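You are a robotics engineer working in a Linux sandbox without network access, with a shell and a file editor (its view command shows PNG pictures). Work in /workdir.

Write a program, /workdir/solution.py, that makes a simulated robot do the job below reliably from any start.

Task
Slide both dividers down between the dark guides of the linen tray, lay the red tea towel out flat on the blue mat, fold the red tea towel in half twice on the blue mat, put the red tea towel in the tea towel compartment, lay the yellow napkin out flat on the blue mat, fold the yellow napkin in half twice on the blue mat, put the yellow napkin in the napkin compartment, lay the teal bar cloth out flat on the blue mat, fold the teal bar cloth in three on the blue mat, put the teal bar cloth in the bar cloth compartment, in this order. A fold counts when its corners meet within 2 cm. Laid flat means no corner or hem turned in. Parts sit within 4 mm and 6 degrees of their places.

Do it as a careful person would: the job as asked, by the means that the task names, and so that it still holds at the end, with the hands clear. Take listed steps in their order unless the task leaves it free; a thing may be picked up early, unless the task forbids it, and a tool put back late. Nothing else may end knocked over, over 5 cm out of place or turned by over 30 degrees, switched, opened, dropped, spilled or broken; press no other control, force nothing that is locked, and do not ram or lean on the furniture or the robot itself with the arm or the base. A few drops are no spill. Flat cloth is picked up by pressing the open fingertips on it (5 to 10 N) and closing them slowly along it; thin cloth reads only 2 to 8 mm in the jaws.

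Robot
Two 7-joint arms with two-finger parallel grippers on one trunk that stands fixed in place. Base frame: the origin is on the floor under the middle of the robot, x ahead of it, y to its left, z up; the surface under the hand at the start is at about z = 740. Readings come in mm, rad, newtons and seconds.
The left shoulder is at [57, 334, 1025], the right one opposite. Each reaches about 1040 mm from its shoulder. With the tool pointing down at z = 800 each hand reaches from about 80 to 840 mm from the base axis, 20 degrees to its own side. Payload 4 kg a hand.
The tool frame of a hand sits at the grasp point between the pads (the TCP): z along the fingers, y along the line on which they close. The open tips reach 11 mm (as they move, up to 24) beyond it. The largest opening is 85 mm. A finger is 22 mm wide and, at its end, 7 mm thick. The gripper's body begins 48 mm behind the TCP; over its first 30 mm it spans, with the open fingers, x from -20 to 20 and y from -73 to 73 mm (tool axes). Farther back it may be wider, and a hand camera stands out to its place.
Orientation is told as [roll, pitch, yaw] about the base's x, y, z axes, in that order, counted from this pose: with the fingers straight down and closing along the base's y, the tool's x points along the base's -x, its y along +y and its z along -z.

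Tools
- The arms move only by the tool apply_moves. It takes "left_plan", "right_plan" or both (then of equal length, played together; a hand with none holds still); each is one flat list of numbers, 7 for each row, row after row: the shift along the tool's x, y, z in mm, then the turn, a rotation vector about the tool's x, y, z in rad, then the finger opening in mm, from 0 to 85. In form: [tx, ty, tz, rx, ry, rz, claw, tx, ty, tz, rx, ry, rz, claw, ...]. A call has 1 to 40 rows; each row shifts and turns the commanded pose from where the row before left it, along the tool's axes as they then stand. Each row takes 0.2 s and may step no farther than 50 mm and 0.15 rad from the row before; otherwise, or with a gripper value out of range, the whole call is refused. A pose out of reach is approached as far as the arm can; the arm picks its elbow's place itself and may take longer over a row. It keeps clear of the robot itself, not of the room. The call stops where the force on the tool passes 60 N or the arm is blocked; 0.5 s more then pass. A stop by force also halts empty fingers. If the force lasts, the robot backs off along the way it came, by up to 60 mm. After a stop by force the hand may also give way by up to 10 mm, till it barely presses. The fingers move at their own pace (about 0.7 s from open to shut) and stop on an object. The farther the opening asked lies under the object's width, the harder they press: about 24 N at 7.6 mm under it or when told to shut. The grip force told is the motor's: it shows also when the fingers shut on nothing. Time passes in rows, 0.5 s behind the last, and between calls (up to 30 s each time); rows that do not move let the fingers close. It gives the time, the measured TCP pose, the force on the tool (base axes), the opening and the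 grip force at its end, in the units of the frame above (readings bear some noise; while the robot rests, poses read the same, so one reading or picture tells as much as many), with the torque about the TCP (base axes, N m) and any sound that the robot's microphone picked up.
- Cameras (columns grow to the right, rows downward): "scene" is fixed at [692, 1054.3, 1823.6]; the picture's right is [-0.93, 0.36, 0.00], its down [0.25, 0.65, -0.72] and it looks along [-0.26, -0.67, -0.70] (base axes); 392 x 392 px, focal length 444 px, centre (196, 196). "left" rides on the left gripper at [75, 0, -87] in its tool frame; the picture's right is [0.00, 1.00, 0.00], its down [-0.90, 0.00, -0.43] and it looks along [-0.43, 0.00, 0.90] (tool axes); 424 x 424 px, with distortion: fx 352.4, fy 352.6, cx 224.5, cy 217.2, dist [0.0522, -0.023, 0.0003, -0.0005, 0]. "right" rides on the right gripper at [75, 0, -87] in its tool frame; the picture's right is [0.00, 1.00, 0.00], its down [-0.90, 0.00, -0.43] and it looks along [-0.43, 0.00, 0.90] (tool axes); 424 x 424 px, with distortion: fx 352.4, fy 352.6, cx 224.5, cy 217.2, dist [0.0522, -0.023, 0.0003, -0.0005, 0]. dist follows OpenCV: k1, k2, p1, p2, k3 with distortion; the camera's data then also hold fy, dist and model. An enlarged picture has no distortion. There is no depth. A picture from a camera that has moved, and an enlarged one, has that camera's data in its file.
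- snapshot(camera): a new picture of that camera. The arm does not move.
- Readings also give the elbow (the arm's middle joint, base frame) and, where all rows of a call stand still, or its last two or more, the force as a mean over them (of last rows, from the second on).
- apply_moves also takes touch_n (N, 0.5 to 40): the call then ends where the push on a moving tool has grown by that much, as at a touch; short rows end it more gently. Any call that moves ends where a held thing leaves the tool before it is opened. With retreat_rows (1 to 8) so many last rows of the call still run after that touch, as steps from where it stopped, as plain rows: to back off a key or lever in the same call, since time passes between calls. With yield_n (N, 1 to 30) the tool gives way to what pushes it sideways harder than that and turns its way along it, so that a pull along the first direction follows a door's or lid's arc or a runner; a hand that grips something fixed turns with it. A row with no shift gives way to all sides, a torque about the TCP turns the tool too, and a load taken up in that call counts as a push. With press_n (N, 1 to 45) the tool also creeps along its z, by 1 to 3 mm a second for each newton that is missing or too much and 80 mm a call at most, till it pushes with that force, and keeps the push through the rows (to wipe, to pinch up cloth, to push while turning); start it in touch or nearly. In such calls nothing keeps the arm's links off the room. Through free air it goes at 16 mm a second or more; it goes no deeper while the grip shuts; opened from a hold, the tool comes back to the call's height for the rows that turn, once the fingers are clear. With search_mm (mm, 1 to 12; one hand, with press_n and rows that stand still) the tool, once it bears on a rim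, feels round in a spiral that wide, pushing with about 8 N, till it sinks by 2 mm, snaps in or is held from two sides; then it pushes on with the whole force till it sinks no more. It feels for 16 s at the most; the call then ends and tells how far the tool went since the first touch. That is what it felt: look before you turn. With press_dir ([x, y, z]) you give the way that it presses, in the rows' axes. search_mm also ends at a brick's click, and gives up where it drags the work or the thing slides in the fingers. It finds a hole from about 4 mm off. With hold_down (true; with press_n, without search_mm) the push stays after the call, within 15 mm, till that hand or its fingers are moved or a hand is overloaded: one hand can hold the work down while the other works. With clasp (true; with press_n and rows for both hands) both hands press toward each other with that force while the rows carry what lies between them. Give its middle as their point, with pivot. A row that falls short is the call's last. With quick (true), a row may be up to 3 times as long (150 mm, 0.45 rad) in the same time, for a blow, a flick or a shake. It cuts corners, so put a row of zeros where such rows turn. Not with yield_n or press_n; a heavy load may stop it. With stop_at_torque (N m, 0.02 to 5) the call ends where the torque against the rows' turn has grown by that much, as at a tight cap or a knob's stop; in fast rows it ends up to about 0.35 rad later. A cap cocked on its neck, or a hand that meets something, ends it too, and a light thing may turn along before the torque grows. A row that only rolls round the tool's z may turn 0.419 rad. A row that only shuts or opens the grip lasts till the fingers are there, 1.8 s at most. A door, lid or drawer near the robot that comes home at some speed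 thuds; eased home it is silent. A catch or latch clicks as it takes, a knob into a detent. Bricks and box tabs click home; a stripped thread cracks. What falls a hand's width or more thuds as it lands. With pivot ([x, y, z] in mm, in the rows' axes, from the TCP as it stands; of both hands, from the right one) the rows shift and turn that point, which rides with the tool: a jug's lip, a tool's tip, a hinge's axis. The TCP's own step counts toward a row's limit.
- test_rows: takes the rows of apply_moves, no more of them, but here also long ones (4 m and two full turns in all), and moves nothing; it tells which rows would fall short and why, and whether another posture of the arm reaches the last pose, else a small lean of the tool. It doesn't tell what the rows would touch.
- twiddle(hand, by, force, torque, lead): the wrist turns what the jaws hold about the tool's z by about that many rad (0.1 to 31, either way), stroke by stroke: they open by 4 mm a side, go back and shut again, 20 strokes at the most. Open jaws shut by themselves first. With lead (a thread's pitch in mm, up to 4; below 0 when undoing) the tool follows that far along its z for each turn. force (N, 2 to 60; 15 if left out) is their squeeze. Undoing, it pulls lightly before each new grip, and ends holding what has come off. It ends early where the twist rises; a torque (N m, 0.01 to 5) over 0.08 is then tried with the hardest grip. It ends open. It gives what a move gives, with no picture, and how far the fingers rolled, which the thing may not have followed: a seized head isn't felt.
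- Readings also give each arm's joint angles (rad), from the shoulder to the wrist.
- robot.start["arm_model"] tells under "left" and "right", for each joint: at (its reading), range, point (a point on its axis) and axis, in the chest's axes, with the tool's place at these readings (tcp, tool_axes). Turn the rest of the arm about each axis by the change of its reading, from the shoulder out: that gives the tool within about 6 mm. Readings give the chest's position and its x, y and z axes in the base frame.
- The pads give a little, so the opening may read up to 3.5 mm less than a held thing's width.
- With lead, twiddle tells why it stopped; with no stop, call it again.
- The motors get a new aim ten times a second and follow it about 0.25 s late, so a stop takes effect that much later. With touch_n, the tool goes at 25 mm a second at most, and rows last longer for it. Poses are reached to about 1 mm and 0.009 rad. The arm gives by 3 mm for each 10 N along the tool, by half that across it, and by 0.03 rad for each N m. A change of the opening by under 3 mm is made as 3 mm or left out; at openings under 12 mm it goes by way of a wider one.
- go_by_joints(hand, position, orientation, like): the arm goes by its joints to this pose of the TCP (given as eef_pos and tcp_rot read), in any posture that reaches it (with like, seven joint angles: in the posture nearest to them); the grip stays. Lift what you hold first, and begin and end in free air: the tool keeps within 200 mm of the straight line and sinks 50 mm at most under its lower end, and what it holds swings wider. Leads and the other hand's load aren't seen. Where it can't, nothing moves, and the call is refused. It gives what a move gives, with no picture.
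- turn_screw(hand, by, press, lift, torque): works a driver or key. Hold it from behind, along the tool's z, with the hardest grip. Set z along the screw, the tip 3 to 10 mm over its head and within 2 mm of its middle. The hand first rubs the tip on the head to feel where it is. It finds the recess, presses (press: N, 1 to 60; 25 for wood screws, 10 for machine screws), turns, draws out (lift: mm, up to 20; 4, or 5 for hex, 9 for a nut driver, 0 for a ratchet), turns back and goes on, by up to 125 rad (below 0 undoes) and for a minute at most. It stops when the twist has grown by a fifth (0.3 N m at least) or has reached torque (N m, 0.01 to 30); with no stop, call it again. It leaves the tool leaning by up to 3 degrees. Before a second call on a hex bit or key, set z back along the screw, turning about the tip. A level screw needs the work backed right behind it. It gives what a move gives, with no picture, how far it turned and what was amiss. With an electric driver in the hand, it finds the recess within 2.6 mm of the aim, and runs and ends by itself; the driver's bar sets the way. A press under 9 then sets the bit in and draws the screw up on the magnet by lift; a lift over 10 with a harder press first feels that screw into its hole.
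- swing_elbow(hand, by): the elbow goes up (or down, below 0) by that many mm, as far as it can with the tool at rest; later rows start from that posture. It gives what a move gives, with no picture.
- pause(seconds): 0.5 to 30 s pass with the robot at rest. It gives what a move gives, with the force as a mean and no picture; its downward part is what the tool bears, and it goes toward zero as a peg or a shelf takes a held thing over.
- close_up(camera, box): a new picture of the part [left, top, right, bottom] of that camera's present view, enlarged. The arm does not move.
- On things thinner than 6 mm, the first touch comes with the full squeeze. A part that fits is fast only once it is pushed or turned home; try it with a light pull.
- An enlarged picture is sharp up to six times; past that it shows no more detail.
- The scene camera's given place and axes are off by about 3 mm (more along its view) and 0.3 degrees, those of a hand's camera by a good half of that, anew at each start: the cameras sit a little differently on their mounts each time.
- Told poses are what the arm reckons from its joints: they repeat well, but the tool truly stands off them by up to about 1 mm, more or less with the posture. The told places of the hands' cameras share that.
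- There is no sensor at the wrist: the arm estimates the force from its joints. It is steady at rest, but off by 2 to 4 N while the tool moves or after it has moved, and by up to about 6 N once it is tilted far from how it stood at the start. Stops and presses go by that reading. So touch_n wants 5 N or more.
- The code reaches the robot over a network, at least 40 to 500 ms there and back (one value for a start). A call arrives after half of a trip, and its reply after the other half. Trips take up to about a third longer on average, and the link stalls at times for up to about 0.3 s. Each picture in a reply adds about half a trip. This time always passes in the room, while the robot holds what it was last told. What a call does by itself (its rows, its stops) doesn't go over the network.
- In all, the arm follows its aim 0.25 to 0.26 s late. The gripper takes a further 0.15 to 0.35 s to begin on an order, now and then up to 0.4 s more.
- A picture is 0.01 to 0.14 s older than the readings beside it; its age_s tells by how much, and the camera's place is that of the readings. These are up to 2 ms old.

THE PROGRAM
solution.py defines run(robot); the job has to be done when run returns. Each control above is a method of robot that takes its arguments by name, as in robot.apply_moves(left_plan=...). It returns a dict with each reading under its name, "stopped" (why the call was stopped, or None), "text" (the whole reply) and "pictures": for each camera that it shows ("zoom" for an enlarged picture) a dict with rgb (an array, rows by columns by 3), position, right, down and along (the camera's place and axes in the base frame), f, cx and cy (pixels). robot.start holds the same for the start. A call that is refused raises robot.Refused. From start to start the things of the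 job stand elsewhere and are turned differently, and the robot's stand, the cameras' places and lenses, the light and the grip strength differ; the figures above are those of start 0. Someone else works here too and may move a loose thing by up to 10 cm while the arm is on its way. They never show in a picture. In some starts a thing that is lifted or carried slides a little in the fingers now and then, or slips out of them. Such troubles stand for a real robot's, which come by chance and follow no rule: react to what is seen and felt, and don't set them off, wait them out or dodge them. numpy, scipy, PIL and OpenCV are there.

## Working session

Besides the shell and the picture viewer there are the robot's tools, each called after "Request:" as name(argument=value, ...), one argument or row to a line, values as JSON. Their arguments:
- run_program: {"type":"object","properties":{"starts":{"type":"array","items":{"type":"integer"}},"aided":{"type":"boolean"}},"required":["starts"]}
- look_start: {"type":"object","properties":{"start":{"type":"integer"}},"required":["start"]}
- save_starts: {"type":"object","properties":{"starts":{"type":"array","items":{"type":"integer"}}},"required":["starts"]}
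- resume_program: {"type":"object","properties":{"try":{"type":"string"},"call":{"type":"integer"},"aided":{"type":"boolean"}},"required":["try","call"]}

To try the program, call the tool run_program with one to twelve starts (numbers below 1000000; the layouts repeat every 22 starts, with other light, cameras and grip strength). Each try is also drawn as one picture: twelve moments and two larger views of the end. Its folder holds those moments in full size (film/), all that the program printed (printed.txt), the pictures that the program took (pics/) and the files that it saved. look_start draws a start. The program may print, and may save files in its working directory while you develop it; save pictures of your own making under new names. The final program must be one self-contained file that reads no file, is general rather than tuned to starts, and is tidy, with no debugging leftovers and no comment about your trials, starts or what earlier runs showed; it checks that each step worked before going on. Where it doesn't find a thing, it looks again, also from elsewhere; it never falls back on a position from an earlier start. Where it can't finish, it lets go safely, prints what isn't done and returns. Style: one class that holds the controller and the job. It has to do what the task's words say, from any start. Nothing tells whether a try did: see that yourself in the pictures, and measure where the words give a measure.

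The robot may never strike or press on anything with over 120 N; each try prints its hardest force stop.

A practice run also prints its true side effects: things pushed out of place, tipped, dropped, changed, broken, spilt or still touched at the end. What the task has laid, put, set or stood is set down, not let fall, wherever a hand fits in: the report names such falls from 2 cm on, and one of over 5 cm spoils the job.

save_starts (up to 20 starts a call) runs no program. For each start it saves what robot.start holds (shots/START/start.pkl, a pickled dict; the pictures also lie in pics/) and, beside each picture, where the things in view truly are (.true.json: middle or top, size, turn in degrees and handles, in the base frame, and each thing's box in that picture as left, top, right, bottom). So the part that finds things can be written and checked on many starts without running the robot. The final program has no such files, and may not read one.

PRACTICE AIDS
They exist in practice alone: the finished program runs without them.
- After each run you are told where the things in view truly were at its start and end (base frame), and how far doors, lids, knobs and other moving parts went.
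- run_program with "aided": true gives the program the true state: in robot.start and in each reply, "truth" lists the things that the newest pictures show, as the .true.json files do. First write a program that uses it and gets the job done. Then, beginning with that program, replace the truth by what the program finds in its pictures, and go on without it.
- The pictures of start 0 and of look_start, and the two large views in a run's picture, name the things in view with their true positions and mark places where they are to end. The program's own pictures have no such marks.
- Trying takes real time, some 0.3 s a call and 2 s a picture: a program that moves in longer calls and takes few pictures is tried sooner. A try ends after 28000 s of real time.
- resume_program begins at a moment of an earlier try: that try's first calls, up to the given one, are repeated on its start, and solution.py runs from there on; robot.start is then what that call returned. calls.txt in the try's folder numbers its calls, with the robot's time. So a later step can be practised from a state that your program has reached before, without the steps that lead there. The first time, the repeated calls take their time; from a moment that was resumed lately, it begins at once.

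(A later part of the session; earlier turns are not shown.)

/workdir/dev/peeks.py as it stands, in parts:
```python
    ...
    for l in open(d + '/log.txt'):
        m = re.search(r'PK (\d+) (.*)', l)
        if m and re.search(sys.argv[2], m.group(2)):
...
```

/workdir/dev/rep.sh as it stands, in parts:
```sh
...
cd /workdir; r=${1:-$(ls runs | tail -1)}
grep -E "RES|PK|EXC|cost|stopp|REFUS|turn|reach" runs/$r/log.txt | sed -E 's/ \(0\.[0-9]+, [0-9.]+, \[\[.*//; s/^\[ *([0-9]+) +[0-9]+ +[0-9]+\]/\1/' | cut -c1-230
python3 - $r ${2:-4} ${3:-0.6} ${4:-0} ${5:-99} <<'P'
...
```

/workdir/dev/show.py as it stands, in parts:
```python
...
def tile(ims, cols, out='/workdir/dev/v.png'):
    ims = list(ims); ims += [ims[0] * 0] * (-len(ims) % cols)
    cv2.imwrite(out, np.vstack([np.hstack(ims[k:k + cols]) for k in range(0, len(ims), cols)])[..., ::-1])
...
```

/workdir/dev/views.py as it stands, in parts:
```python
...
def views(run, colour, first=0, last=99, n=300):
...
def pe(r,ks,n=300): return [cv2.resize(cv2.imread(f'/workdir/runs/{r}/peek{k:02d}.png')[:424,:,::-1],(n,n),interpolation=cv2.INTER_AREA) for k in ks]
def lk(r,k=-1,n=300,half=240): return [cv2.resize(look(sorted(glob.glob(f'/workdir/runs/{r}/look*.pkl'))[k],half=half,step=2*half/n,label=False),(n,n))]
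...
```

```bash
cd /workdir/dev && python3 - <<'E'
from views import *
ims=[]
for run,col,k in (('061_start87','red',0),('061_start90','red',0),('061_start95','red',None),('061_start86','red',None)):
    fs=sorted(glob.glob(f'/workdir/runs/{run}/view*.pkl'))
    print(run,[int(f[-7:-4]) for f in fs])
ims=views('061_start87','red',1,7,260)+views('061_start90','red',1,7,260)+views('061_start90','red',18,24,260)+views('061_start88','yellow',14,20,260)
tile(ims,6)
E
```

```text
061_start87 [40, 41, 42, 43, 44, 45, 46, 47, 48, 49, 50, 51, 52, 53, 54, 55, 58, 59, 60, 61, 62, 63, 64, 65, 66, 67, 68, 69, 70, 71, 72, 73, 74, 75, 78, 79, 80, 81, 82, 83, 84, 85, 86, 87, 88, 89, 90, 91, 92, 93]
061_start90 [56, 57, 58, 59, 60, 61, 62, 63, 64, 65, 66, 67, 68, 69, 70, 71, 74, 75, 76, 77, 78, 79, 80, 81, 82, 83, 84, 85, 86, 87, 88, 89, 90, 91, 92, 95, 96, 97, 98, 99, 100, 101, 102, 103, 104, 105, 106, 107, 108, 109, 110, 111, 114, 115, 116, 117, 118, 119, 120, 121, 122, 123, 124]
061_start95 [39, 40, 41, 42, 43, 44, 53, 54, 55, 56, 57, 58, 59, 60, 61, 62, 63, 64, 65, 66, 67, 68, 69, 72, 73, 74, 75, 76, 77, 78, 79, 80, 81, 82, 83, 84, 85, 86, 87, 88, 89, 90, 93, 94, 95, 96, 97, 98, 99, 100, 101, 102, 103, 104, 105, 106, 107, 108, 109, 110, 113, 114, 115, 116, 117, 118, 119, 120, 121, 122, 123, 124, 125, 126, 127, 128, 129]
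061_start86 [39, 40, 41, 42, 43, 44, 45, 46, 55, 56, 57, 58, 59, 60, 61, 62, 63, 64, 65, 66, 67, 68, 69, 70, 71, 72, 75, 76, 77, 78, 79, 80, 81, 82]
```

View /workdir/dev/v.png

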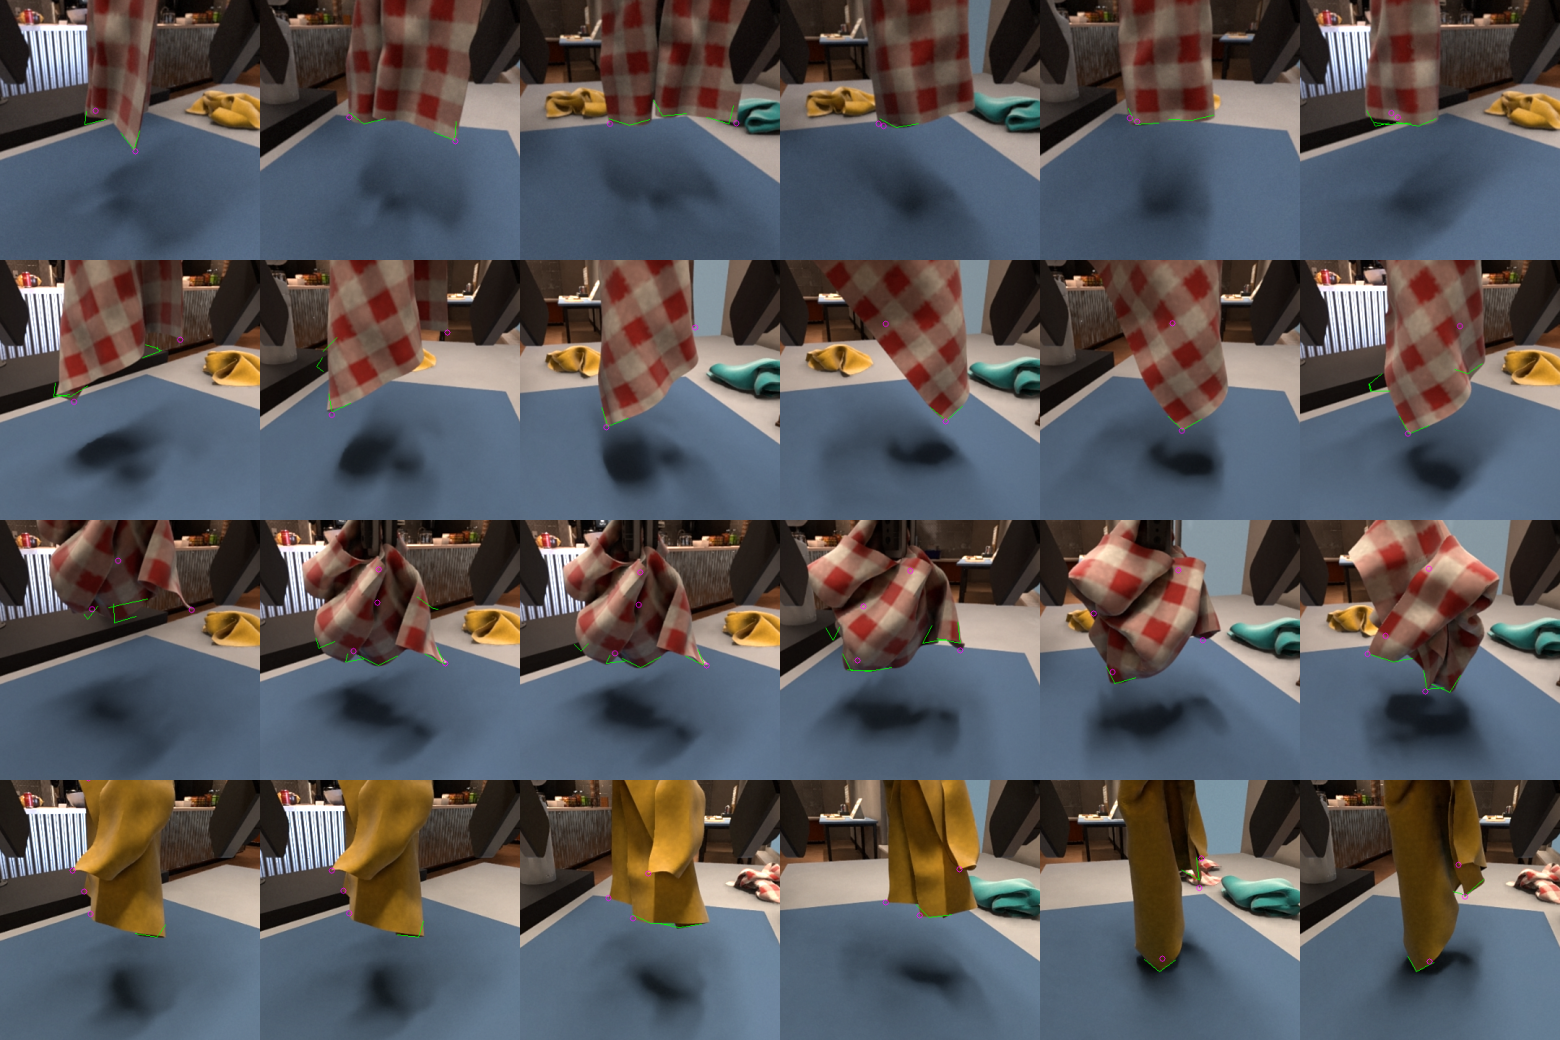

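```bash
cd /workdir/runs; awk '/> take_corner/{n++} n==1' 061_start90/log.txt | grep -E "\] tip|take_corner" | cut -c1-170 | head -50; echo; awk '/> take_corner/{n++} n==1' 061_start87/log.txt | grep -E "\] tip|take_corner" | cut -c1-170 | head -20
```

```text
[151   297  424] > take_corner right red
[159   307  457] tip [397. -39. 813.] c1 err [ 1. -6.  6.] miss 2.8 mf 0.55 cost 2.65 risk 0.05 turn 2.93 z [ 807.  892. 1012. 1139.]
[159   307  457] tip [397. -39. 813.] c1 err [ 1. -6.  6.] miss 2.8 mf 0.55 cost 2.59 risk 0.00 turn -0.21 z [ 807.  892. 1012. 1139.]
[167   317  491] tip [475. -46. 808.] c1 err [1. 0. 1.] miss 0.3 mf 0.04 cost 1.28 risk 0.45 turn -1.43 z [ 807.  891. 1011. 1135.]
[167   317  491] tip [475. -46. 808.] c1 err [1. 0. 1.] miss 0.3 mf 0.04 cost 1.57 risk 0.35 turn 1.71 z [ 807.  891. 1011. 1135.]
[175   330  535] tip [406.  32. 807.] c1 err [-0.  0.  2.] miss 1.0 mf 0.03 cost 0.76 risk 0.45 turn -1.83 z [ 805.  892. 1000. 1144.]
[175   330  535] tip [406.  32. 807.] c1 err [-0.  0.  2.] miss 1.0 mf 0.03 cost 0.65 risk 0.35 turn 1.31 z [ 805.  892. 1000. 1144.]
[191   351  597] tip [479. -47. 807.] c1 err [1. 2. 0.] miss 0.7 mf 0.05 cost 1.35 risk 0.45 turn -1.43 z [ 807.  891. 1003. 1137.]
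[191   351  597] tip [479. -47. 807.] c1 err [1. 2. 0.] miss 0.7 mf 0.05 cost 1.69 risk 0.35 turn 1.71 z [ 807.  891. 1003. 1137.]

[115   245  356] > take_corner right red
[123   256  394] tip [514. -53. 846.] c0 err [-3.  5. -2.] miss 2.7 mf 0.09 cost 3.03 risk 0.35 turn 2.21 z [ 840.  848. 1054. 1089.]
[123   256  394] tip [514. -53. 846.] c0 err [-3.  5. -2.] miss 2.7 mf 0.09 cost 1.30 risk 0.15 turn -0.93 z [ 840.  848. 1054. 1089.]
[131   266  431] tip [424. -33. 841.] c0 err [ 14. -16.  -2.] miss 3.8 mf 0.67 cost 2.60 risk 0.30 turn 1.97 z [ 838.  843. 1048. 1094.]
[131   266  431] tip [424. -33. 841.] c0 err [ 14. -16.  -2.] miss 3.8 mf 0.67 cost 2.92 risk 0.50 turn -1.17 z [ 838.  843. 1048. 1094.]
[139   278  471] tip [454. -13. 837.] c1 err [ 2. 11. -2.] miss 3.2 mf 0.19 cost 1.71 risk 0.40 turn -1.51 z [ 839.  845. 1054. 1091.]
[139   278  471] tip [454. -13. 837.] c1 err [ 2. 11. -2.] miss 3.2 mf 0.19 cost 1.65 risk 0.30 turn 1.63 z [ 839.  845. 1054. 1091.]
[147   290  507] tip [456. -32. 841.] c1 err [2. 1. 2.] miss 0.6 mf 0.07 cost 1.13 risk 0.35 turn -1.91 z [ 837.  839. 1060. 1081.]
[147   290  507] tip [456. -32. 841.] c1 err [2. 1. 2.] miss 0.6 mf 0.07 cost 0.72 risk 0.30 turn 1.23 z [ 837.  839. 1060. 1081.]
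[155   308  564] tip [419. -13. 838.] c0 err [ 13. -41.   8.] miss 3.0 mf 0.38 cost 2.24 risk 0.50 turn -1.83 z [ 830.  839. 1055. 1080.]
[155   308  564] tip [419. -13. 838.] c0 err [ 13. -41.   8.] miss 3.0 mf 0.38 cost 2.01 risk 0.45 turn 1.31 z [ 830.  839. 1055. 1080.]
[155   308  564] tip [419. -28. 844.] c0 err [ 13. -56.  14.] miss 3.6 mf 0.65 cost 2.54 risk 0.50 turn 1.97 z [ 830.  839. 1055. 1080.]
[155   308  564] tip [419. -28. 844.] c0 err [ 13. -56.  14.] miss 3.6 mf 0.65 cost 2.95 risk 0.45 turn -1.17 z [ 830.  839. 1055. 1080.]
```

```bash
cd /workdir/runs; for s in 84 86 87 90 93 95 85 88 91 92; do echo "== $s"; grep -E "< take_corner|< hand_over False|> trace_hem|< trace_hem|< lay_out|RES stage|> give_up|RES taut|RES held|RES put" 061_start$s/log.txt | sed -E 's/\[\[.*\]\]\)//' | cut -c1-110 | grep -v "> trace_hem"; done | head -170
```

```text
== 84
[145   246  448] < take_corner 0.38
[170   367  785] < trace_hem 273.00
[188   459 1080] < trace_hem 412.00
[190   464 1104] RES taut 395.23
[192   469 1121] RES taut 399.63
[197   477 1151] < lay_out True
[200   482 1156] RES stage red none (0.63, 757.0,  pairs [276. 191. 215. 191.] spread 503.0
[229   546 1307] < take_corner 0.44
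[249   626 1534] < trace_hem 273.00
[265   690 1702] < trace_hem 412.00
[268   697 1731] RES taut 381.65
[268   697 1731] < lay_out False
[268   697 1731] > give_up_hold
[278   721 1801] RES stage red none (0.25, 780.0,  pairs [107. 103. 128. 103.] spread 263.0
== 86
[134   259  496] < take_corner 0.18
[152   335  712] < trace_hem 247.00
[154   340  726] RES taut 193.28
[156   344  744] RES taut 193.80
[161   352  764] < lay_out True
[164   356  769] RES stage teal 0 (1.0, 751.0,  pairs [243. 244. 247. 243.] spread 349.0
[176   375  816] RES stage teal 1 (0.36, 774.0,  pairs [83. 83. 82. 82.] spread 259.0
[189   402  932] RES put teal -12.98 [-3.18  6.22] 0.94 (0.33, 787.0,  spread 247.0
[247   490 1285] > give_up_hold
[257   507 1344] RES stage red none (0.18, 807.0,  pairs [57. 57. 67. 76.] spread 136.0
[300   581 1591] < take_corner 0.28
[320   666 1837] < trace_hem 273.00
[341   787 2145] < trace_hem 412.00
[343   793 2160] RES taut 360.36
[345   798 2179] RES taut 369.93
[350   806 2206] < lay_out True
[353   810 2212] RES stage red 0 (0.96, 757.0,  pairs [253. 253. 274. 274.] spread 488.0
[365   835 2268] RES stage red 1 (0.46, 760.0,  pairs [19. 19. 43. 43.] spread 414.0
[378   861 2331] RES held left 2.5 43.7
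[388   880 2395] RES stage red 2 (0.27, 769.0,  pairs [20. 20. 32. 33.] spread 66.0
[398   900 2428] RES stage red 2 (0.27, 767.0,  pairs [20. 20. 32. 34.] spread 69.0
[412   929 2514] RES held right 2.9 44.7
[420   948 2577] RES put red 79.03 [ -4.83 102.88] 0.96 (0.26, 807.0,  spread 263.0
[423   952 2582] RES stage red none (0.26, 807.0,  pairs [ 11.  19.  11. 234.] spread 263.0
== 87
[155   308  564] > give_up_hold
[165   332  610] RES stage red none (0.15, 809.0,  pairs [33. 23. 23. 33.] spread 119.0
[224   440 1001] > give_up_hold
[234   461 1072] RES stage red none (0.15, 815.0,  pairs [30. 55. 30. 72.] spread 141.0
[295   568 1448] < take_corner 0.46
[319   680 1752] < trace_hem 273.00
[338   789 2039] < trace_hem 412.00
[342   798 2060] RES taut 370.05
[344   803 2075] RES taut 379.06
[349   812 2098] < lay_out True
[352   816 2103] RES stage red 0 (0.95, 756.0,  pairs [273. 273. 255. 255.] spread 491.0
[364   840 2151] RES stage red 1 (0.49, 768.0,  pairs [15. 15. 12. 12.] spread 417.0
[377   869 2225] RES held left 2.5 34.5
[387   887 2279] RES stage red 2 (0.26, 775.0,  pairs [10. 16. 12. 10.] spread 22.0
[397   909 2309] RES stage red 2 (0.26, 776.0,  pairs [12. 16. 12. 12.] spread 24.0
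[411   937 2391] RES held right 4.0 35.0
[419   956 2458] RES put red -15.99 [-18.87  15.59] 0.72 (0.27, 783.0,  spread 33.0
== 90
[191   351  597] > give_up_hold
[201   367  637] RES stage red none (0.17, 802.0,  pairs [30. 45. 45. 30.] spread 157.0
[264   465  961] > give_up_hold
[274   480 1006] RES stage red none (0.17, 816.0,  pairs [ 55. 114. 114.  55.] spread 195.0
[329   570 1280] > give_up_hold
[339   586 1331] RES stage red none (0.13, 819.0,  pairs [28. 63. 63. 28.] spread 121.0
[384   662 1570] < take_corner 0.79
[401   726 1758] < trace_hem 412.00
[403   730 1772] RES taut 345.08
[406   737 1795] RES taut 355.56
[411   746 1823] < lay_out True
[414   749 1827] RES stage red 0 (0.95, 753.0,  pairs [266. 266. 273. 273.] spread 490.0
[426   776 1897] RES stage red 1 (0.49, 768.0,  pairs [21. 21.  5.  5.] spread 413.0
[439   801 1957] RES held left 2.5 31.9
[449   818 1998] RES stage red 2 (0.27, 779.0,  pairs [20. 20. 13. 13.] spread 38.0
[459   838 2028] RES stage red 2 (0.27, 778.0,  pairs [20. 20. 13. 13.] spread 39.0
[473   864 2093] RES held right 2.9 31.8
[481   883 2155] RES put red 27.10 [-13.41  41.43] 0.74 (0.26, 808.0,  spread 241.0
[484   886 2160] RES stage red none (0.26, 808.0,  pairs [ 27.  27.  28. 213.] spread 241.0
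== 93
[140   231  497] < take_corner 0.29
[160   319  733] < trace_hem 273.00
[178   417 1035] < trace_hem 412.00
[180   422 1058] RES taut 376.09
[182   428 1080] RES taut 386.84
[187   436 1112] < lay_out True
[190   440 1118] RES stage red none (0.67, 761.0,  pairs [274. 268. 134. 134.] spread 498.0
[219   492 1249] < take_corner 1.07
[236   560 1461] < trace_hem 273.00
[249   601 1581] > give_up_hold
[259   622 1628] RES stage red none (0.19, 806.0,  pairs [31. 79. 31. 59.] spread 145.0
[308   702 1894] < take_corner 0.87
[325   771 2084] < trace_hem 412.00
[327   775 2095] RES taut 353.55
[330   782 2113] RES taut 359.90
[335   791 2139] < lay_out True
[338   793 2143] RES stage red 0 (0.97, 753.0,  pairs [274. 274. 267. 267.] spread 492.0
[350   814 2183] RES stage red 1 (0.51, 757.0,  pairs [11. 11. 21. 21.] spread 413.0
[363   839 2240] RES held left 2.6 21.7
[373   854 2294] RES stage red 2 (0.27, 774.0,  pairs [11. 11. 25. 13.] spread 31.0
[383   874 2324] RES stage red 2 (0.27, 774.0,  pairs [11. 11. 25. 13.] spread 31.0
[397   899 2397] RES held right 3.5 21.1
[405   917 2485] RES put red -1.58 [ 6.52 -9.83] 0.79 (0.27, 781.0,  spread 37.0
== 95
[122   211  414] < take_corner 0.48
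[140   281  635] < trace_hem 247.00
[142   285  645] RES taut 194.59
[144   289  659] RES taut 197.68
[149   297  681] < lay_out True
[152   301  686] RES stage teal 0 (1.0, 748.0,  pairs [241. 241. 248. 247.] spread 352.0
[164   318  734] RES stage teal 1 (0.36, 770.0,  pairs [91. 76. 76. 91.] spread 263.0
[177   345  853] RES put teal -9.02 [ 1.66 13.01] 0.99 (0.34, 780.0,  spread 254.0
[231   428 1132] > give_up_hold
[241   446 1180] RES stage red none (0.16, 803.0,  pairs [ 79.  53. 103.  53.] spread 155.0
[304   550 1549] > give_up_hold
[314   568 1594] RES stage red none (0.2, 800.0,  pairs [ 21.  60. 114.  21.] spread 149.0
[373   654 1874] > give_up_hold
[383   671 1916] RES stage red none (0.21, 803.0,  pairs [ 22.  87. 157.  22.] spread 242.0
[438   755 2162] > give_up_hold
[448   772 2204] RES stage red none (0.18, 824.0,  pairs [ 37.  37. 124.  51.] spread 170.0
== 85
[242   468  898] > give_up_hold
[252   488  924] RES stage yellow none (0.23, 799.0,  pairs [ 18.  79. 143.  18.] spread 180.0
[305   593 1211] < take_corner 0.37
[321   668 1429] < trace_hem 275.00
[325   675 1453] RES taut 236.41
[329   683 1476] RES taut 244.53
[334   694 1505] < lay_out True
[337   699 1511] RES stage yellow 0 (0.97, 758.0,  pairs [262. 262. 269. 269.] spread 387.0
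[349   725 1571] RES stage yellow 1 (0.48, 764.0,  pairs [ 5. 13. 13.  5.] spread 277.0
[362   753 1640] RES held left 1.5 28.9
[367   762 1661] RES stage yellow 1 (0.45, 770.0,  pairs [ 6. 13. 13.  6.] spread 277.0
[380   792 1730] RES held left 1.9 28.9
[384   801 1759] > give_up_hold [left]
[391   812 1781] RES stage yellow none (0.33, 787.0,  pairs [ 9. 13. 13.  9.] spread 128.0
== 88
[153   249  493] < take_corner 0.86
[167   295  638] < trace_hem 275.00
[169   298  647] RES taut 218.90
[171   304  665] RES taut 223.70
[176   314  692] < lay_out True
[179   318  699] RES stage yellow 0 (0.98, 749.0,  pairs [268. 270. 273. 268.] spread 387.0
[191   341  764] RES stage yellow 1 (0.5, 764.0,  pairs [10. 10. 19. 19.] spread 284.0
[204   366  820] RES held left 0.0 16.8
[209   374  833] RES stage yellow 1 (0.49, 769.0,  pairs [10. 10. 30. 30.] spread 279.0
[222   396  885] RES held left 2.1 20.9
[232   412  924] RES stage yellow none (0.37, 779.0,  pairs [ 12.  12.  25. 226.] spread 251.0
[291   514 1245] > give_up_hold
[301   530 1282] RES stage yellow none (0.17, 794.0,  pairs [ 7. 39.  7. 39.] spread 100.0
[360   618 1597] > give_up_hold
[370   635 1645] RES stage yellow none (0.18, 801.0,  pairs [11. 32. 11. 44.] spread 73.0
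[433   727 1982] > give_up_hold
[443   748 2020] RES stage yellow none (0.19, 800.0,  pairs [ 23. 103.  23.  35.] spread 126.0
== 91
[128   229  462] < take_corner 0.56
[143   302  681] < trace_hem 275.00
[145   306  693] RES taut 220.40
[147   311  712] RES taut 222.62
[152   320  743] < lay_out True
[155   324  751] RES stage yellow 0 (0.97, 751.0,  pairs [264. 264. 271. 273.] spread 385.0
[167   346  814] RES stage yellow 1 (0.51, 756.0,  pairs [21. 17. 17. 21.] spread 276.0
[180   371  874] RES held left 1.6 43.7
[185   379  889] RES stage yellow 1 (0.5, 765.0,  pairs [20. 36. 36. 20.] spread 282.0
[198   403  948] RES held left 1.6 43.2
[203   411  966] RES stage yellow 1 (0.52, 765.0,  pairs [20. 53. 53. 20.] spread 291.0
[216   436 1040] RES held left 1.6 44.0
[221   444 1057] RES stage yellow 1 (0.53, 763.0,  pairs [21. 58. 58. 21.] spread 290.0
[234   468 1134] RES held left 1.6 44.1
[239   476 1152] RES stage yellow 1 (0.52, 766.0,  pairs [21. 57. 57. 21.] spread 291.0
[252   502 1229] RES held left 1.6 43.8
[257   511 1244] RES stage yellow 1 (0.53, 765.0,  pairs [21. 60. 60. 21.] spread 291.0
```

```bash
cd /workdir/runs; for s in 86 87 90 93 85 88 91; do echo "== $s"; grep -E "RES stage (red|yellow) [012]|RES put|RES ends|PK" 061_start$s/log.txt | grep -vE "at tip|down|teal" | head -9| sed -E 's/^\[ *[0-9]+ +[0-9]+ +[0-9]+\] //' | cut -c1-210; done
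```

```text
== 86
PK 4 fold_in_three end l w4.4 c0 [17, 32, 5] (0.36, 781.0, [[525, 178, 745], [450, 173, 773], [449, -71, 761], [529, -64, 745]])
PK 5 carry_strip end r w12.3 c3 [31, -31, 0] (0.15, 819.0, [[371, -304, 777], [312, -308, 781], [316, -528, 780], [374, -506, 762]])
RES stage red 0 (0.96, 757.0, [[596, -171, 757], [346, -207, 743], [290, 202, 743], [562, 231, 743]]) pairs [253. 253. 274. 274.] spread 488.0
RES stage red 1 (0.46, 760.0, [[315, -171, 743], [296, -169, 744], [296, 243, 753], [333, 222, 743]]) pairs [19. 19. 43. 43.] spread 414.0
PK 9 fold_end_over in l w52.4 c3 [-5, -41, -13] (0.43, 775.0, [[325, -157, 743], [306, -156, 744], [293, 235, 761], [320, 235, 743]])
RES ends [[406, 249], [292, 280], [431, -153], [299, -156]] 62 [331, -90] (0.44, 769.0, [[325, -157, 743], [306, -156, 744], [303, 239, 763], [307, 248, 743]])
PK 10 fold_end_over end l w2.5 c2 [-23, 1, -24] (0.26, 791.0, [[326, -158, 743], [306, -157, 744], [307, -100, 781], [286, -90, 791]])
RES stage red 2 (0.27, 769.0, [[326, -158, 743], [306, -157, 744], [309, -125, 748], [279, -112, 752]]) pairs [20. 20. 32. 33.] spread 66.0
RES stage red 2 (0.27, 767.0, [[326, -89, 743], [306, -88, 744], [308, -56, 748], [278, -40, 751]]) pairs [20. 20. 32. 34.] spread 69.0
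== 87
RES stage red 0 (0.95, 756.0, [[560, 243, 743], [290, 200, 743], [351, -201, 756], [602, -157, 744]]) pairs [273. 273. 255. 255.] spread 491.0
RES stage red 1 (0.49, 768.0, [[280, 246, 743], [294, 242, 745], [298, -171, 757], [291, -161, 753]]) pairs [15. 15. 12. 12.] spread 417.0
PK 4 fold_end_over in l w52.4 c1 [-18, -26, -24] (0.47, 775.0, [[274, 238, 756], [290, 236, 760], [299, -168, 757], [290, -159, 753]])
RES ends [[409, 251], [278, 255], [417, -162], [284, -166]] 36 [313, -127] (0.49, 762.0, [[280, 240, 759], [295, 237, 761], [299, -168, 757], [290, -159, 753]])
PK 5 fold_end_over end l w2.5 c1 [-14, 0, -19] (0.26, 785.0, [[283, -139, 779], [298, -135, 775], [299, -169, 757], [290, -159, 752]])
RES stage red 2 (0.26, 775.0, [[284, -151, 753], [302, -151, 752], [296, -170, 755], [289, -160, 752]]) pairs [10. 16. 12. 10.] spread 22.0
RES stage red 2 (0.26, 776.0, [[284, -68, 752], [301, -69, 751], [295, -89, 755], [289, -79, 752]]) pairs [12. 16. 12. 12.] spread 24.0
PK 6 carry in r w56.4 c1 [-29, 24, -15] (0.22, 789.0, [[281, -67, 755], [301, -69, 758], [295, -84, 768], [289, -80, 753]])
PK 7 carry end r w4.0 c1 [-27, 0, -12] (0.25, 791.0, [[606, -468, 771], [625, -470, 775], [617, -477, 791], [613, -482, 775]])
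== 90
RES stage red 0 (0.95, 753.0, [[574, -172, 743], [308, -177, 748], [291, 228, 743], [564, 232, 743]]) pairs [266. 266. 273. 273.] spread 490.0
RES stage red 1 (0.49, 768.0, [[288, -170, 743], [309, -168, 750], [295, 242, 748], [300, 243, 747]]) pairs [21. 21.  5.  5.] spread 413.0
PK 4 fold_end_over in l w51.8 c3 [-35, -25, -16] (0.45, 791.0, [[289, -165, 743], [310, -163, 750], [294, 231, 759], [293, 228, 757]])
RES ends [[421, 255], [301, 265], [425, -162], [287, -162]] 45 [316, -115] (0.48, 769.0, [[289, -164, 743], [309, -162, 750], [303, 237, 764], [299, 231, 758]])
PK 5 fold_end_over end l w2.5 c3 [-29, 1, -16] (0.27, 781.0, [[290, -171, 743], [310, -169, 750], [291, -129, 777], [287, -123, 772]])
RES stage red 2 (0.27, 779.0, [[290, -171, 743], [310, -169, 749], [294, -150, 745], [288, -138, 744]]) pairs [20. 20. 13. 13.] spread 38.0
RES stage red 2 (0.27, 778.0, [[290, -86, 743], [310, -84, 749], [294, -64, 745], [288, -52, 744]]) pairs [20. 20. 13. 13.] spread 39.0
PK 6 carry in r w56.5 c3 [-37, 28, 0] (0.24, 790.0, [[287, -87, 745], [305, -78, 767], [300, -65, 751], [299, -56, 747]])
PK 7 carry end r w2.9 c2 [-30, 4, -4] (0.25, 808.0, [[606, -495, 775], [628, -477, 787], [625, -473, 765], [607, -266, 790]])
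== 93
RES stage red 0 (0.97, 753.0, [[297, -286, 745], [571, -273, 743], [558, 131, 743], [291, 118, 753]]) pairs [274. 274. 267. 267.] spread 492.0
RES stage red 1 (0.51, 757.0, [[293, -271, 747], [282, -271, 749], [283, 142, 745], [303, 136, 755]]) pairs [11. 11. 21. 21.] spread 413.0
PK 8 fold_end_over in l w51.8 c3 [-25, -14, -12] (0.48, 777.0, [[293, -268, 747], [282, -267, 749], [267, 123, 745], [289, 119, 764]])
RES ends [[409, 161], [281, 145], [420, -267], [281, -266]] 27 [312, -236] (0.49, 760.0, [[293, -268, 747], [282, -267, 749], [287, 136, 746], [293, 130, 758]])
PK 9 fold_end_over end l w2.9 c3 [-19, 0, -13] (0.27, 782.0, [[294, -269, 748], [282, -268, 749], [273, -237, 757], [294, -240, 771]])
RES stage red 2 (0.27, 774.0, [[293, -269, 747], [282, -268, 749], [275, -244, 750], [300, -258, 747]]) pairs [11. 11. 25. 13.] spread 31.0
RES stage red 2 (0.27, 774.0, [[293, -186, 747], [282, -185, 749], [275, -161, 750], [300, -175, 747]]) pairs [11. 11. 25. 13.] spread 31.0
PK 10 carry in r w56.0 c3 [-46, 34, -10] (0.25, 782.0, [[271, -180, 748], [255, -176, 749], [254, -152, 749], [279, -170, 748]])
PK 11 carry end r w3.2 c3 [-38, 3, -6] (0.25, 789.0, [[607, -581, 775], [591, -592, 758], [590, -554, 771], [615, -572, 767]])
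== 85
RES stage yellow 0 (0.97, 758.0, [[241, 184, 745], [246, -78, 746], [516, -88, 743], [517, 181, 743]]) pairs [262. 262. 269. 269.] spread 387.0
RES stage yellow 1 (0.48, 764.0, [[250, 198, 746], [252, -67, 748], [258, -79, 743], [251, 193, 743]]) pairs [ 5. 13. 13.  5.] spread 277.0
PK 4 fold_end_over in l w52.4 c0 [-21, -26, -22] (0.41, 785.0, [[261, 189, 759], [257, -62, 749], [263, -74, 743], [268, 197, 743]])
RES stage yellow 1 (0.45, 770.0, [[270, 204, 743], [257, -61, 749], [262, -73, 743], [274, 199, 743]]) pairs [ 6. 13. 13.  6.] spread 277.0
PK 5 fold_end_over in l w52.4 c0 [-26, -32, -24] (0.41, 803.0, [[266, 195, 755], [258, -58, 749], [264, -70, 743], [258, 190, 748]])
RES ends [[379, 187], [263, 212], [389, -74], [256, -74]] 35 [287, -36] (0.44, 769.0, [[272, 197, 765], [257, -58, 748], [263, -71, 743], [264, 191, 756]])
== 88
RES stage yellow 0 (0.98, 749.0, [[568, -67, 743], [298, -73, 743], [288, 200, 743], [562, 201, 743]]) pairs [268. 270. 273. 268.] spread 387.0
RES stage yellow 1 (0.5, 764.0, [[301, -83, 743], [300, -73, 743], [298, 201, 743], [287, 186, 743]]) pairs [10. 10. 19. 19.] spread 284.0
PK 4 fold_end_over in l w52.0 c2 [-30, -25, -8] (0.44, 783.0, [[304, -77, 743], [302, -67, 743], [291, 178, 752], [273, 163, 743]])
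RES stage yellow 1 (0.49, 769.0, [[307, -88, 743], [304, -78, 743], [283, 190, 743], [262, 168, 743]]) pairs [10. 10. 30. 30.] spread 279.0
PK 5 fold_end_over in l w52.0 c2 [-31, -25, -14] (0.43, 783.0, [[311, -86, 743], [308, -75, 743], [277, 170, 755], [275, 172, 743]])
RES ends [[376, 188], [256, 173], [451, -65], [311, -95]] 32 [353, -51] (0.46, 776.0, [[312, -93, 743], [309, -81, 744], [282, 158, 771], [274, 173, 743]])
PK 6 fold_end_over end l w2.1 c2 [-22, -13, -11] (0.37, 779.0, [[312, -94, 743], [309, -82, 744], [330, -48, 776], [297, 155, 743]])
== 91
RES stage yellow 0 (0.97, 751.0, [[568, -146, 744], [576, 118, 745], [306, 136, 743], [295, -137, 745]]) pairs [264. 264. 271. 273.] spread 385.0
RES stage yellow 1 (0.51, 756.0, [[279, -175, 743], [285, 97, 743], [302, 100, 744], [300, -176, 746]]) pairs [21. 17. 17. 21.] spread 276.0
PK 4 fold_end_over in l w52.0 c2 [-1, -24, -33] (0.46, 782.0, [[292, -169, 743], [291, 95, 759], [318, 100, 767], [313, -169, 746]])
RES stage yellow 1 (0.5, 765.0, [[298, -166, 743], [288, 103, 743], [322, 115, 743], [318, -162, 746]]) pairs [20. 36. 36. 20.] spread 282.0
PK 5 fold_end_over in l w52.0 c2 [9, -24, -36] (0.48, 784.0, [[302, -161, 743], [281, 105, 752], [328, 118, 768], [323, -154, 746]])
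RES stage yellow 1 (0.52, 765.0, [[302, -161, 743], [283, 110, 743], [333, 128, 746], [318, -149, 746]]) pairs [20. 53. 53. 20.] spread 291.0
PK 6 fold_end_over in l w52.5 c1 [-36, -34, -23] (0.49, 786.0, [[307, -157, 743], [279, 108, 753], [334, 129, 767], [323, -145, 746]])
RES stage yellow 1 (0.53, 763.0, [[307, -157, 743], [279, 112, 743], [333, 132, 746], [323, -144, 746]]) pairs [21. 58. 58. 21.] spread 290.0
PK 7 fold_end_over in l w52.0 c1 [-34, -32, -26] (0.49, 783.0, [[316, -151, 743], [279, 113, 756], [334, 133, 759], [332, -137, 746]])
```

```bash
cd /workdir/dev && grep -h "PK.*down" ../runs/061_start{84,93,86,87,90}/log.txt | cut -c1-200; python3 - <<'E'
from views import *
import re
ims=[]
for run,k in (('061_start84',0),('061_start93',0),('061_start86',1),('061_start87',0),('061_start90',0)):
    L=[l for l in open(f'/workdir/runs/{run}/log.txt') if 'PK' in l and 'down' in l][k]
    call=int(L[1:4]); n=int(re.search(r'PK (\d+)',L).group(1))
    looks=sorted(glob.glob(f'/workdir/runs/{run}/look*.pkl'))
    t=os.path.getmtime(f'/workdir/runs/{run}/peek{n:02d}.png')
    order=[l for l in open(f'/workdir/runs/{run}/log.txt') if '  Q [' in l]
    i=[int(l[1:4])>call for l in order].index(True)
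    ims+=pe(run,[n-1,n],300)+lk(run,i,300,260)
tile([ims[3*c+r] for r in range(3) for c in range(5)],5)
E
```

```text
[195   473 1140] PK 3 lay_out down l w1.7 c0 [2, -1, -47] r w2.4 c2 [65, 18, 3] (0.54, 788.0, [[540, 165, 784], [334, 8, 743], [522, -343, 770], [406, -167, 743]])
[185   431 1098] PK 3 lay_out down l w1.9 c0 [9, 0, -39] r w2.6 c3 [-47, 36, 52] (0.57, 799.0, [[546, 153, 780], [335, 7, 743], [506, -358, 741], [474, -226, 743]])
[333   787 2132] PK 7 lay_out down l w1.9 c2 [11, 0, -22] r w1.9 c1 [18, 0, -15] (0.92, 783.0, [[295, -289, 745], [546, -276, 772], [548, 128, 771], [291, 117, 753]])
[159   348  758] PK 3 lay_out down l w2.5 c0 [17, 1, -17] r w2.5 c3 [14, 0, -22] (0.98, 775.0, [[515, 181, 766], [279, 181, 745], [279, -68, 745], [521, -60, 772]])
[348   802 2197] PK 8 lay_out down l w1.5 c3 [19, 1, -20] r w1.5 c0 [7, 3, -45] (0.9, 798.0, [[561, -171, 794], [345, -208, 743], [292, 201, 743], [556, 229, 770]])
[347   807 2091] PK 3 lay_out down l w1.9 c0 [14, 0, -31] r w1.6 c3 [-7, -2, -39] (0.9, 796.0, [[550, 242, 774], [293, 199, 743], [347, -206, 756], [562, -161, 789]])
[409   743 1814] PK 3 lay_out down l w1.4 c3 [8, 0, -31] r w1.4 c0 [19, 0, -13] (0.89, 784.0, [[548, -174, 770], [306, -177, 748], [290, 225, 743], [552, 227, 779]])
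```

View /workdir/dev/v.png

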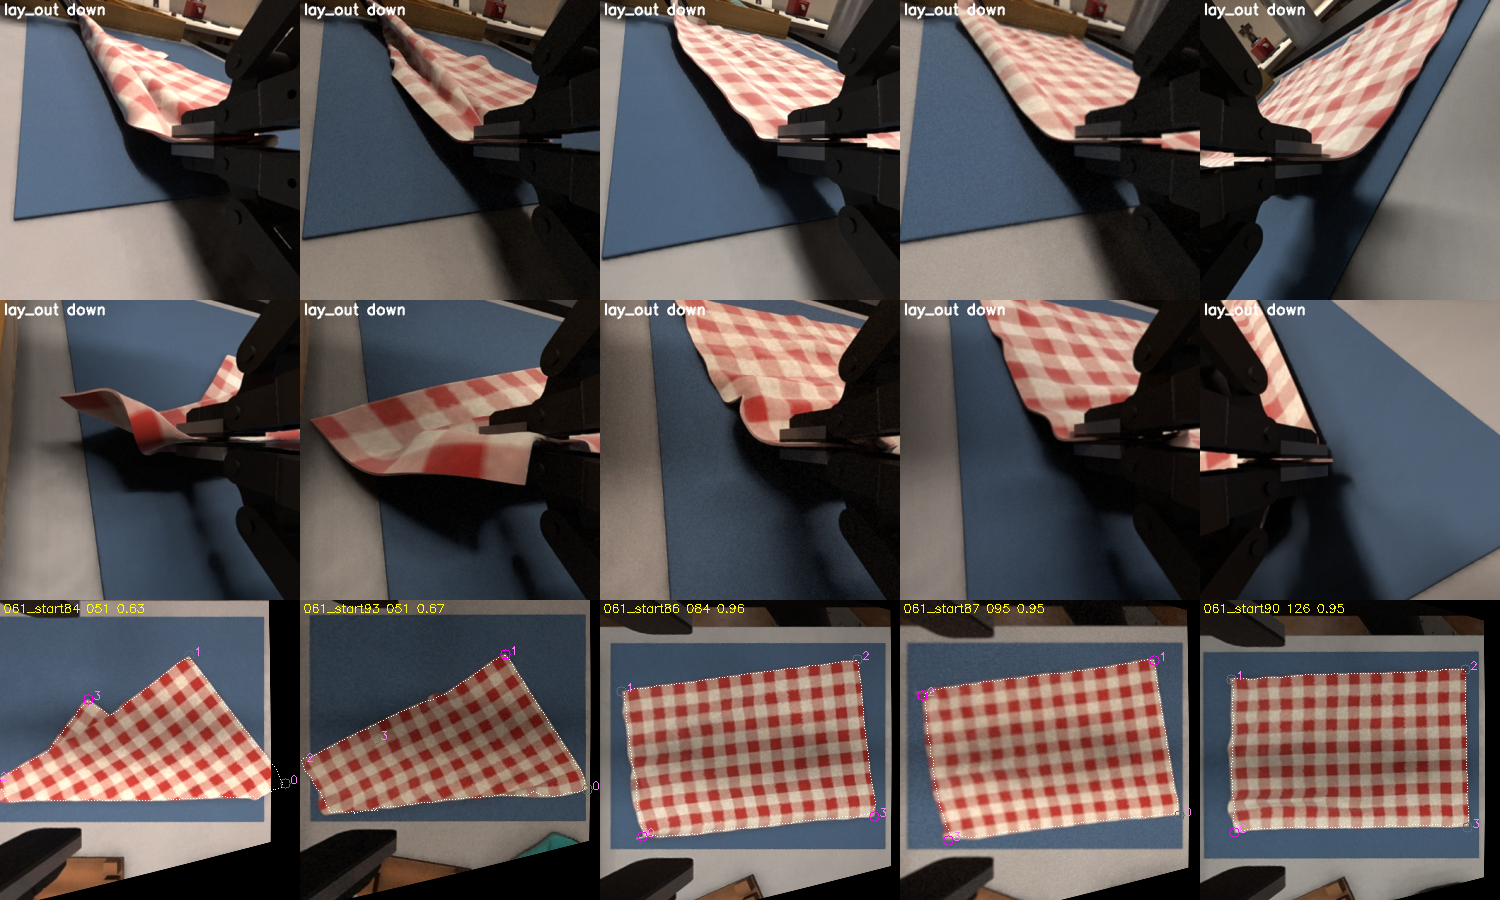

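```bash
cd /workdir/runs; for s in 84 86 87 90 93 85 88 91 92 95; do echo "== $s"; grep -E "\] slid|trace_hem|RES taut" 061_start$s/log.txt | sed -E 's/^\[ *[0-9]+ +[0-9]+ +[0-9]+\] //; s/trace_hem//; s/slid //' | tr '\n' '|' | sed 's/|> /\n/g' | cut -c1-330; echo; done
```

```text
== 84
>  left red [273.00, 412.00] 26 0.93|1.7 6|0.0 20|1.9 6|1.9 19|1.9 33|1.9 48|1.9 61|1.9 75|1.9 89|2.4 103|1.9 117|2.4 131|0.0 146|1.7 122|<  273.00
 right red [412.00] 26 0.55|2.4 -6|2.9 -20|2.9 -34|2.4 -48|2.4 -63|2.4 -76|1.9 -90|0.0 -104|2.4 -82|<  412.00|RES taut 395.23|RES taut 399.63
 left red [273.00, 412.00] 26 0.99|1.9 6|0.0 19|1.7 7|1.9 20|1.9 34|1.9 48|1.9 62|0.0 76|1.9 53|<  273.00
 right red [412.00] 26 0.55|1.7 -5|1.9 -21|1.7 -33|1.9 -48|1.9 -62|0.0 -76|1.9 -53|<  412.00|RES taut 381.65|

== 86
>  left teal [247.00] 26 0.73|3.6 6|3.6 20|2.9 34|2.9 48|3.6 62|3.2 76|2.5 90|0.0 105|2.9 81|<  247.00|RES taut 193.28|RES taut 193.80
 left red [273.00, 412.00] 26 0.83|1.5 7|0.0 20|1.5 7|2.1 20|1.5 34|1.5 48|1.5 62|0.0 76|1.5 54|<  273.00
 right red [412.00] 26 0.55|1.5 -7|2.1 -20|2.1 -34|1.5 -47|1.5 -63|1.5 -75|2.1 -90|2.1 -104|1.5 -118|2.1 -132|1.5 -146|1.5 -139|<  412.00|RES taut 360.36|RES taut 369.93|

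== 87
>  left red [273.00, 412.00] 26 1.01|1.9 5|0.0 21|1.9 6|1.9 20|1.9 34|1.6 48|1.6 62|0.0 76|10.5 0|1.9 40|<  273.00
 right red [412.00] 26 0.55|2.5 -4|2.5 -20|2.5 -35|2.5 -48|2.5 -62|2.5 -76|2.5 -90|2.5 -104|0.0 -117|1.6 -95|<  412.00|RES taut 370.05|RES taut 379.06|

== 90
>  left red [273.00, 412.00] 26 1.34|1.4 7|1.4 20|1.4 34|1.4 48|2.2 62|1.4 76|0.0 90|1.4 66|<  412.00|RES taut 345.08|RES taut 355.56|

== 93
>  left red [273.00, 412.00] 26 0.84|1.9 7|0.0 20|1.9 5|1.9 20|1.6 34|1.9 48|1.9 62|0.0 76|1.9 53|<  273.00
 right red [412.00] 26 0.55|2.6 -5|2.6 -20|2.6 -34|2.6 -47|2.6 -62|2.6 -76|2.6 -90|0.0 -104|2.6 -81|<  412.00|RES taut 376.09|RES taut 386.84
 left red [273.00, 412.00] 26 1.62|1.9 7|0.0 20|1.9 6|1.9 20|0.0 34|1.9 10|<  273.00
 right red [412.00] 26 0.55|0.0 -6
 right red [412.00] 46 0.25|0.0 -6
 left red [273.00, 412.00] 26 1.42|1.6 5|1.9 19|1.9 33|1.6 48|1.9 62|0.0 76|1.9 54|<  412.00|RES taut 353.55|RES taut 359.90|

== 85
>  left yellow [275.00] 26 0.92|1.5 5|1.5 19|1.5 33|1.5 48|1.5 61|0.0 76|1.9 52|<  275.00|RES taut 236.41|RES taut 244.53|

== 88
>  left yellow [275.00] 26 1.41|1.6 6|1.6 20|1.6 34|0.0 48|1.6 25|<  275.00|RES taut 218.90|RES taut 223.70|

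== 91
>  left yellow [275.00] 26 1.11|1.6 5|1.6 20|1.6 34|1.6 47|0.0 62|1.6 39|<  275.00|RES taut 220.40|RES taut 222.62
 left yellow [275.00] 26 1.23|1.6 7|1.6 20|1.6 34|1.6 48|1.6 62|0.0 76|1.6 53|<  275.00|RES taut 202.55|RES taut 210.31|

== 92
>  left teal [247.00] 26 1.23|4.0 6|4.0 20|4.0 34|4.4 49|3.3 62|3.5 76|0.0 90|4.4 67|<  247.00|RES taut 215.62|RES taut 241.13
 left teal [247.00] 26 1.24|0.0 6
 left teal [247.00] 46 0.94|0.0 6
 left teal [247.00] 26 0.72|4.0 6|3.3 20|3.3 34|3.3 48|3.3 61|4.0 76|2.9 90|0.0 104|3.5 81|<  247.00|RES taut 208.95|RES taut 226.29|

== 95
>  left teal [247.00] 26 1.03|3.2 7|2.9 20|4.3 34|3.2 48|4.1 62|3.2 76|2.3 91|0.0 104|2.9 81|<  247.00|RES taut 194.59|RES taut 197.68|
```

```bash
cd /workdir/runs; python3 - <<'E'
import re,glob
import numpy as np
for s in (84,86,87,90,93,95,85,88,91,92):
    L=open(f'061_start{s}/log.txt').read().split('> hang_up')[1:]
    for h in L:
        head=h.split('\n')[0]; body=h.split('< take_corner')[0].split('> give_up')[0]
        w=re.findall(r' w([\d.]+) ',body.split('> take_corner')[0])[-1]
        tips=re.findall(r'\[ *(\d+) +\d+ +\d+\] tip \[(.*?)\] c(\d) err \[(.*?)\] miss ([\d.]+) mf ([\d.]+) cost ([\d.]+) risk ([\d.]+) turn (-?[\d.]+) z \[(.*?)\]',body)
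        z=tips[0][9] if tips else ''
        best={}
        for t in tips:
            e=np.linalg.norm([float(x) for x in t[3].split()]); key=float(t[6])+float(t[7])
            if t[0] not in best or key<best[t[0]][0]: best[t[0]]=(key,f'c{t[2]} e{e:.0f} {t[6]}/{t[7]}/{float(t[8]):.1f}')
        print(s,head.split()[-1][:3],head.split()[2],'w',w,'OK' if 'RES choice' in body else '--',re.sub(r'[. ]+',' ',z),'|',' | '.join(b[1] for b in best.values()))
E
```

```text
84 red 26491 w 4.1 OK  829 847 1057 1130  | c1 e1 0.74/0.15/-0.9 | c1 e1 0.97/0.15/0.6
84 red 69304 w 1.9 OK  796 895 909 1018  | c0 e5 0.87/0.00/0.9
86 tea 16399 w 9.1 OK 810 847 963 991  | c0 e3 3.97/0.20/-2.5 | c3 e4 0.83/0.00/0.4
86 red 25724 w 4.8 -- 780 825 978 978  | c2 e6 0.19/0.40/1.6 | c2 e2 1.82/0.00/-0.1 | c2 e49 1.70/0.40/-1.5 | c2 e4 1.31/0.20/1.1
86 red 17506 w 6.5 OK  787 835 986 1027  | c2 e2 1.38/0.00/-0.5
87 red 28860 w 4.0 --  840 848 1054 1089  | c0 e6 1.30/0.15/-0.9 | c0 e21 2.60/0.30/2.0 | c1 e11 1.65/0.30/1.6 | c1 e3 0.72/0.30/1.2 | c0 e44 2.01/0.45/1.3
87 red 13454 w 3.7 --  807 832 970 1035  | c1 e49 0.93/0.30/-1.8 | c1 e56 1.22/0.40/1.6 | c1 e47 0.93/0.30/-1.7 | c1 e3 1.21/0.15/0.3
87 red 14577 w 6.5 OK 787 800 836 974  | c3 e3 1.71/0.50/1.2 | c3 e25 2.99/0.15/1.3 | c1 e5 1.24/0.00/-0.9 | c1 e3 1.26/0.00/0.5
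90 red 28645 w 3.2 --  807 892 1012 1139  | c1 e9 2.59/0.00/-0.2 | c1 e1 1.28/0.45/-1.4 | c1 e2 0.65/0.35/1.3 | c1 e2 1.35/0.45/-1.4
90 red 16827 w 4.0 -- 807 822 860 914  | c0 e15 1.34/0.40/2.1 | c0 e24 1.57/0.45/-1.5 | c1 e3 1.76/0.35/-1.8
90 red 16640 w 3.6 --  833 875 1088 1123  | c0 e3 1.22/0.30/1.6 | c0 e3 2.35/0.30/1.2 | c0 e3 1.26/0.05/1.2
90 red 12773 w 4.0 OK  813 922 1015 1049  | c0 e1 0.93/0.30/-1.9 | c0 e3 1.02/0.00/-2.8
93 red 27802 w 2.9 OK  794 811 1006 1054  | c1 e26 1.32/0.25/1.8 | c1 e4 1.52/0.30/1.5 | c0 e65 1.38/0.30/2.1 | c1 e2 1.29/0.10/0.4
93 red 74769 w 1.9 OK  786 853 939 1010  | c0 e3 0.25/0.10/-2.9
93 red 18126 w 3.8 OK 790 811 880 939  | c0 e2 0.74/0.50/-1.7 | c1 e4 0.72/0.05/2.9
95 tea 14655 w 9.3 OK 785 842 890 908  | c1 e5 0.74/0.05/0.8
95 red 29674 w 4.1 --  830 878 1055 1146  | c0 e43 1.34/0.50/-1.7 | c1 e4 0.92/0.35/-1.8 | c1 e34 1.52/0.05/-3.0
95 red 15588 w 4.1 --  855 874 931 1032  | c2 e5 1.89/0.25/0.8 | c1 e9 1.41/0.50/-1.8
95 red 19715 w 7.2 --  823 855 894 1024  | c1 e1 1.29/0.30/-2.0 | c0 e6 1.58/0.35/-1.2 | c0 e5 1.68/0.10/0.0
95 red 21644 w 5.2 --  820 822 1058 1091  | c1 e64 1.50/0.35/2.2 | c1 e57 2.41/0.40/-1.4
85 yel 22626 w 3.4 -- 795 828 831 891  | c1 e57 1.90/0.50/1.7 | c1 e62 1.62/0.50/1.7
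85 yel 15789 w 1.9 OK  792 880 917 1061  | c2 e5 1.66/0.00/2.6 | c2 e10 1.54/0.00/-3.0 | c2 e3 1.45/0.30/1.5 | c2 e1 1.39/0.00/-0.2
88 yel 27895 w 2.9 OK  820 854 936 1069  | c0 e1 0.83/0.40/1.4 | c0 e7 0.95/0.00/-2.9
88 yel 27190 w 2.3 -- 834 846 885 962  | c1 e83 2.65/0.25/-1.0
88 yel 11467 w 3.1 -- 792 958 980 993  | c1 e30 0.33/0.35/1.4 | c1 e31 1.62/0.40/1.6 | c1 e10 1.56/0.25/-0.7 | c1 e5 1.94/0.20/0.7 | c1 e36 2.11/0.00/2.6
88 yel 12018 w 3.9 -- 800 834 897 898  | c1 e63 0.92/0.45/-2.0 | c1 e13 0.85/0.25/-1.5 | c1 e63 0.97/0.50/-1.8
91 yel 27110 w 1.9 OK  782 807 902 1001  | c0 e4 1.83/0.30/1.4 | c0 e4 1.20/0.00/0.3
91 yel 24702 w 1.6 OK  804 917 954 1133  | c1 e1 0.66/0.05/0.8
92 tea 16448 w 6.4 -- 814 870 955 981  | c1 e3 1.32/0.15/-0.2 | c1 e16 1.38/0.40/-1.9 | c1 e3 1.88/0.10/2.5 | c0 e1 0.93/0.35/-2.0 | c1 e47 2.73/0.30/-2.1
92 tea 21690 w 5.9 OK 819 848 875 954  | c3 e5 0.57/0.40/1.8 | c3 e3 0.71/0.10/0.7
92 tea 23776 w 7.3 OK  824 946 947 1022  | c1 e3 0.99/0.00/-0.8
92 tea 14652 w 6.4 OK  822 858 1031 1056  | c3 e2 1.01/0.10/-0.6
```

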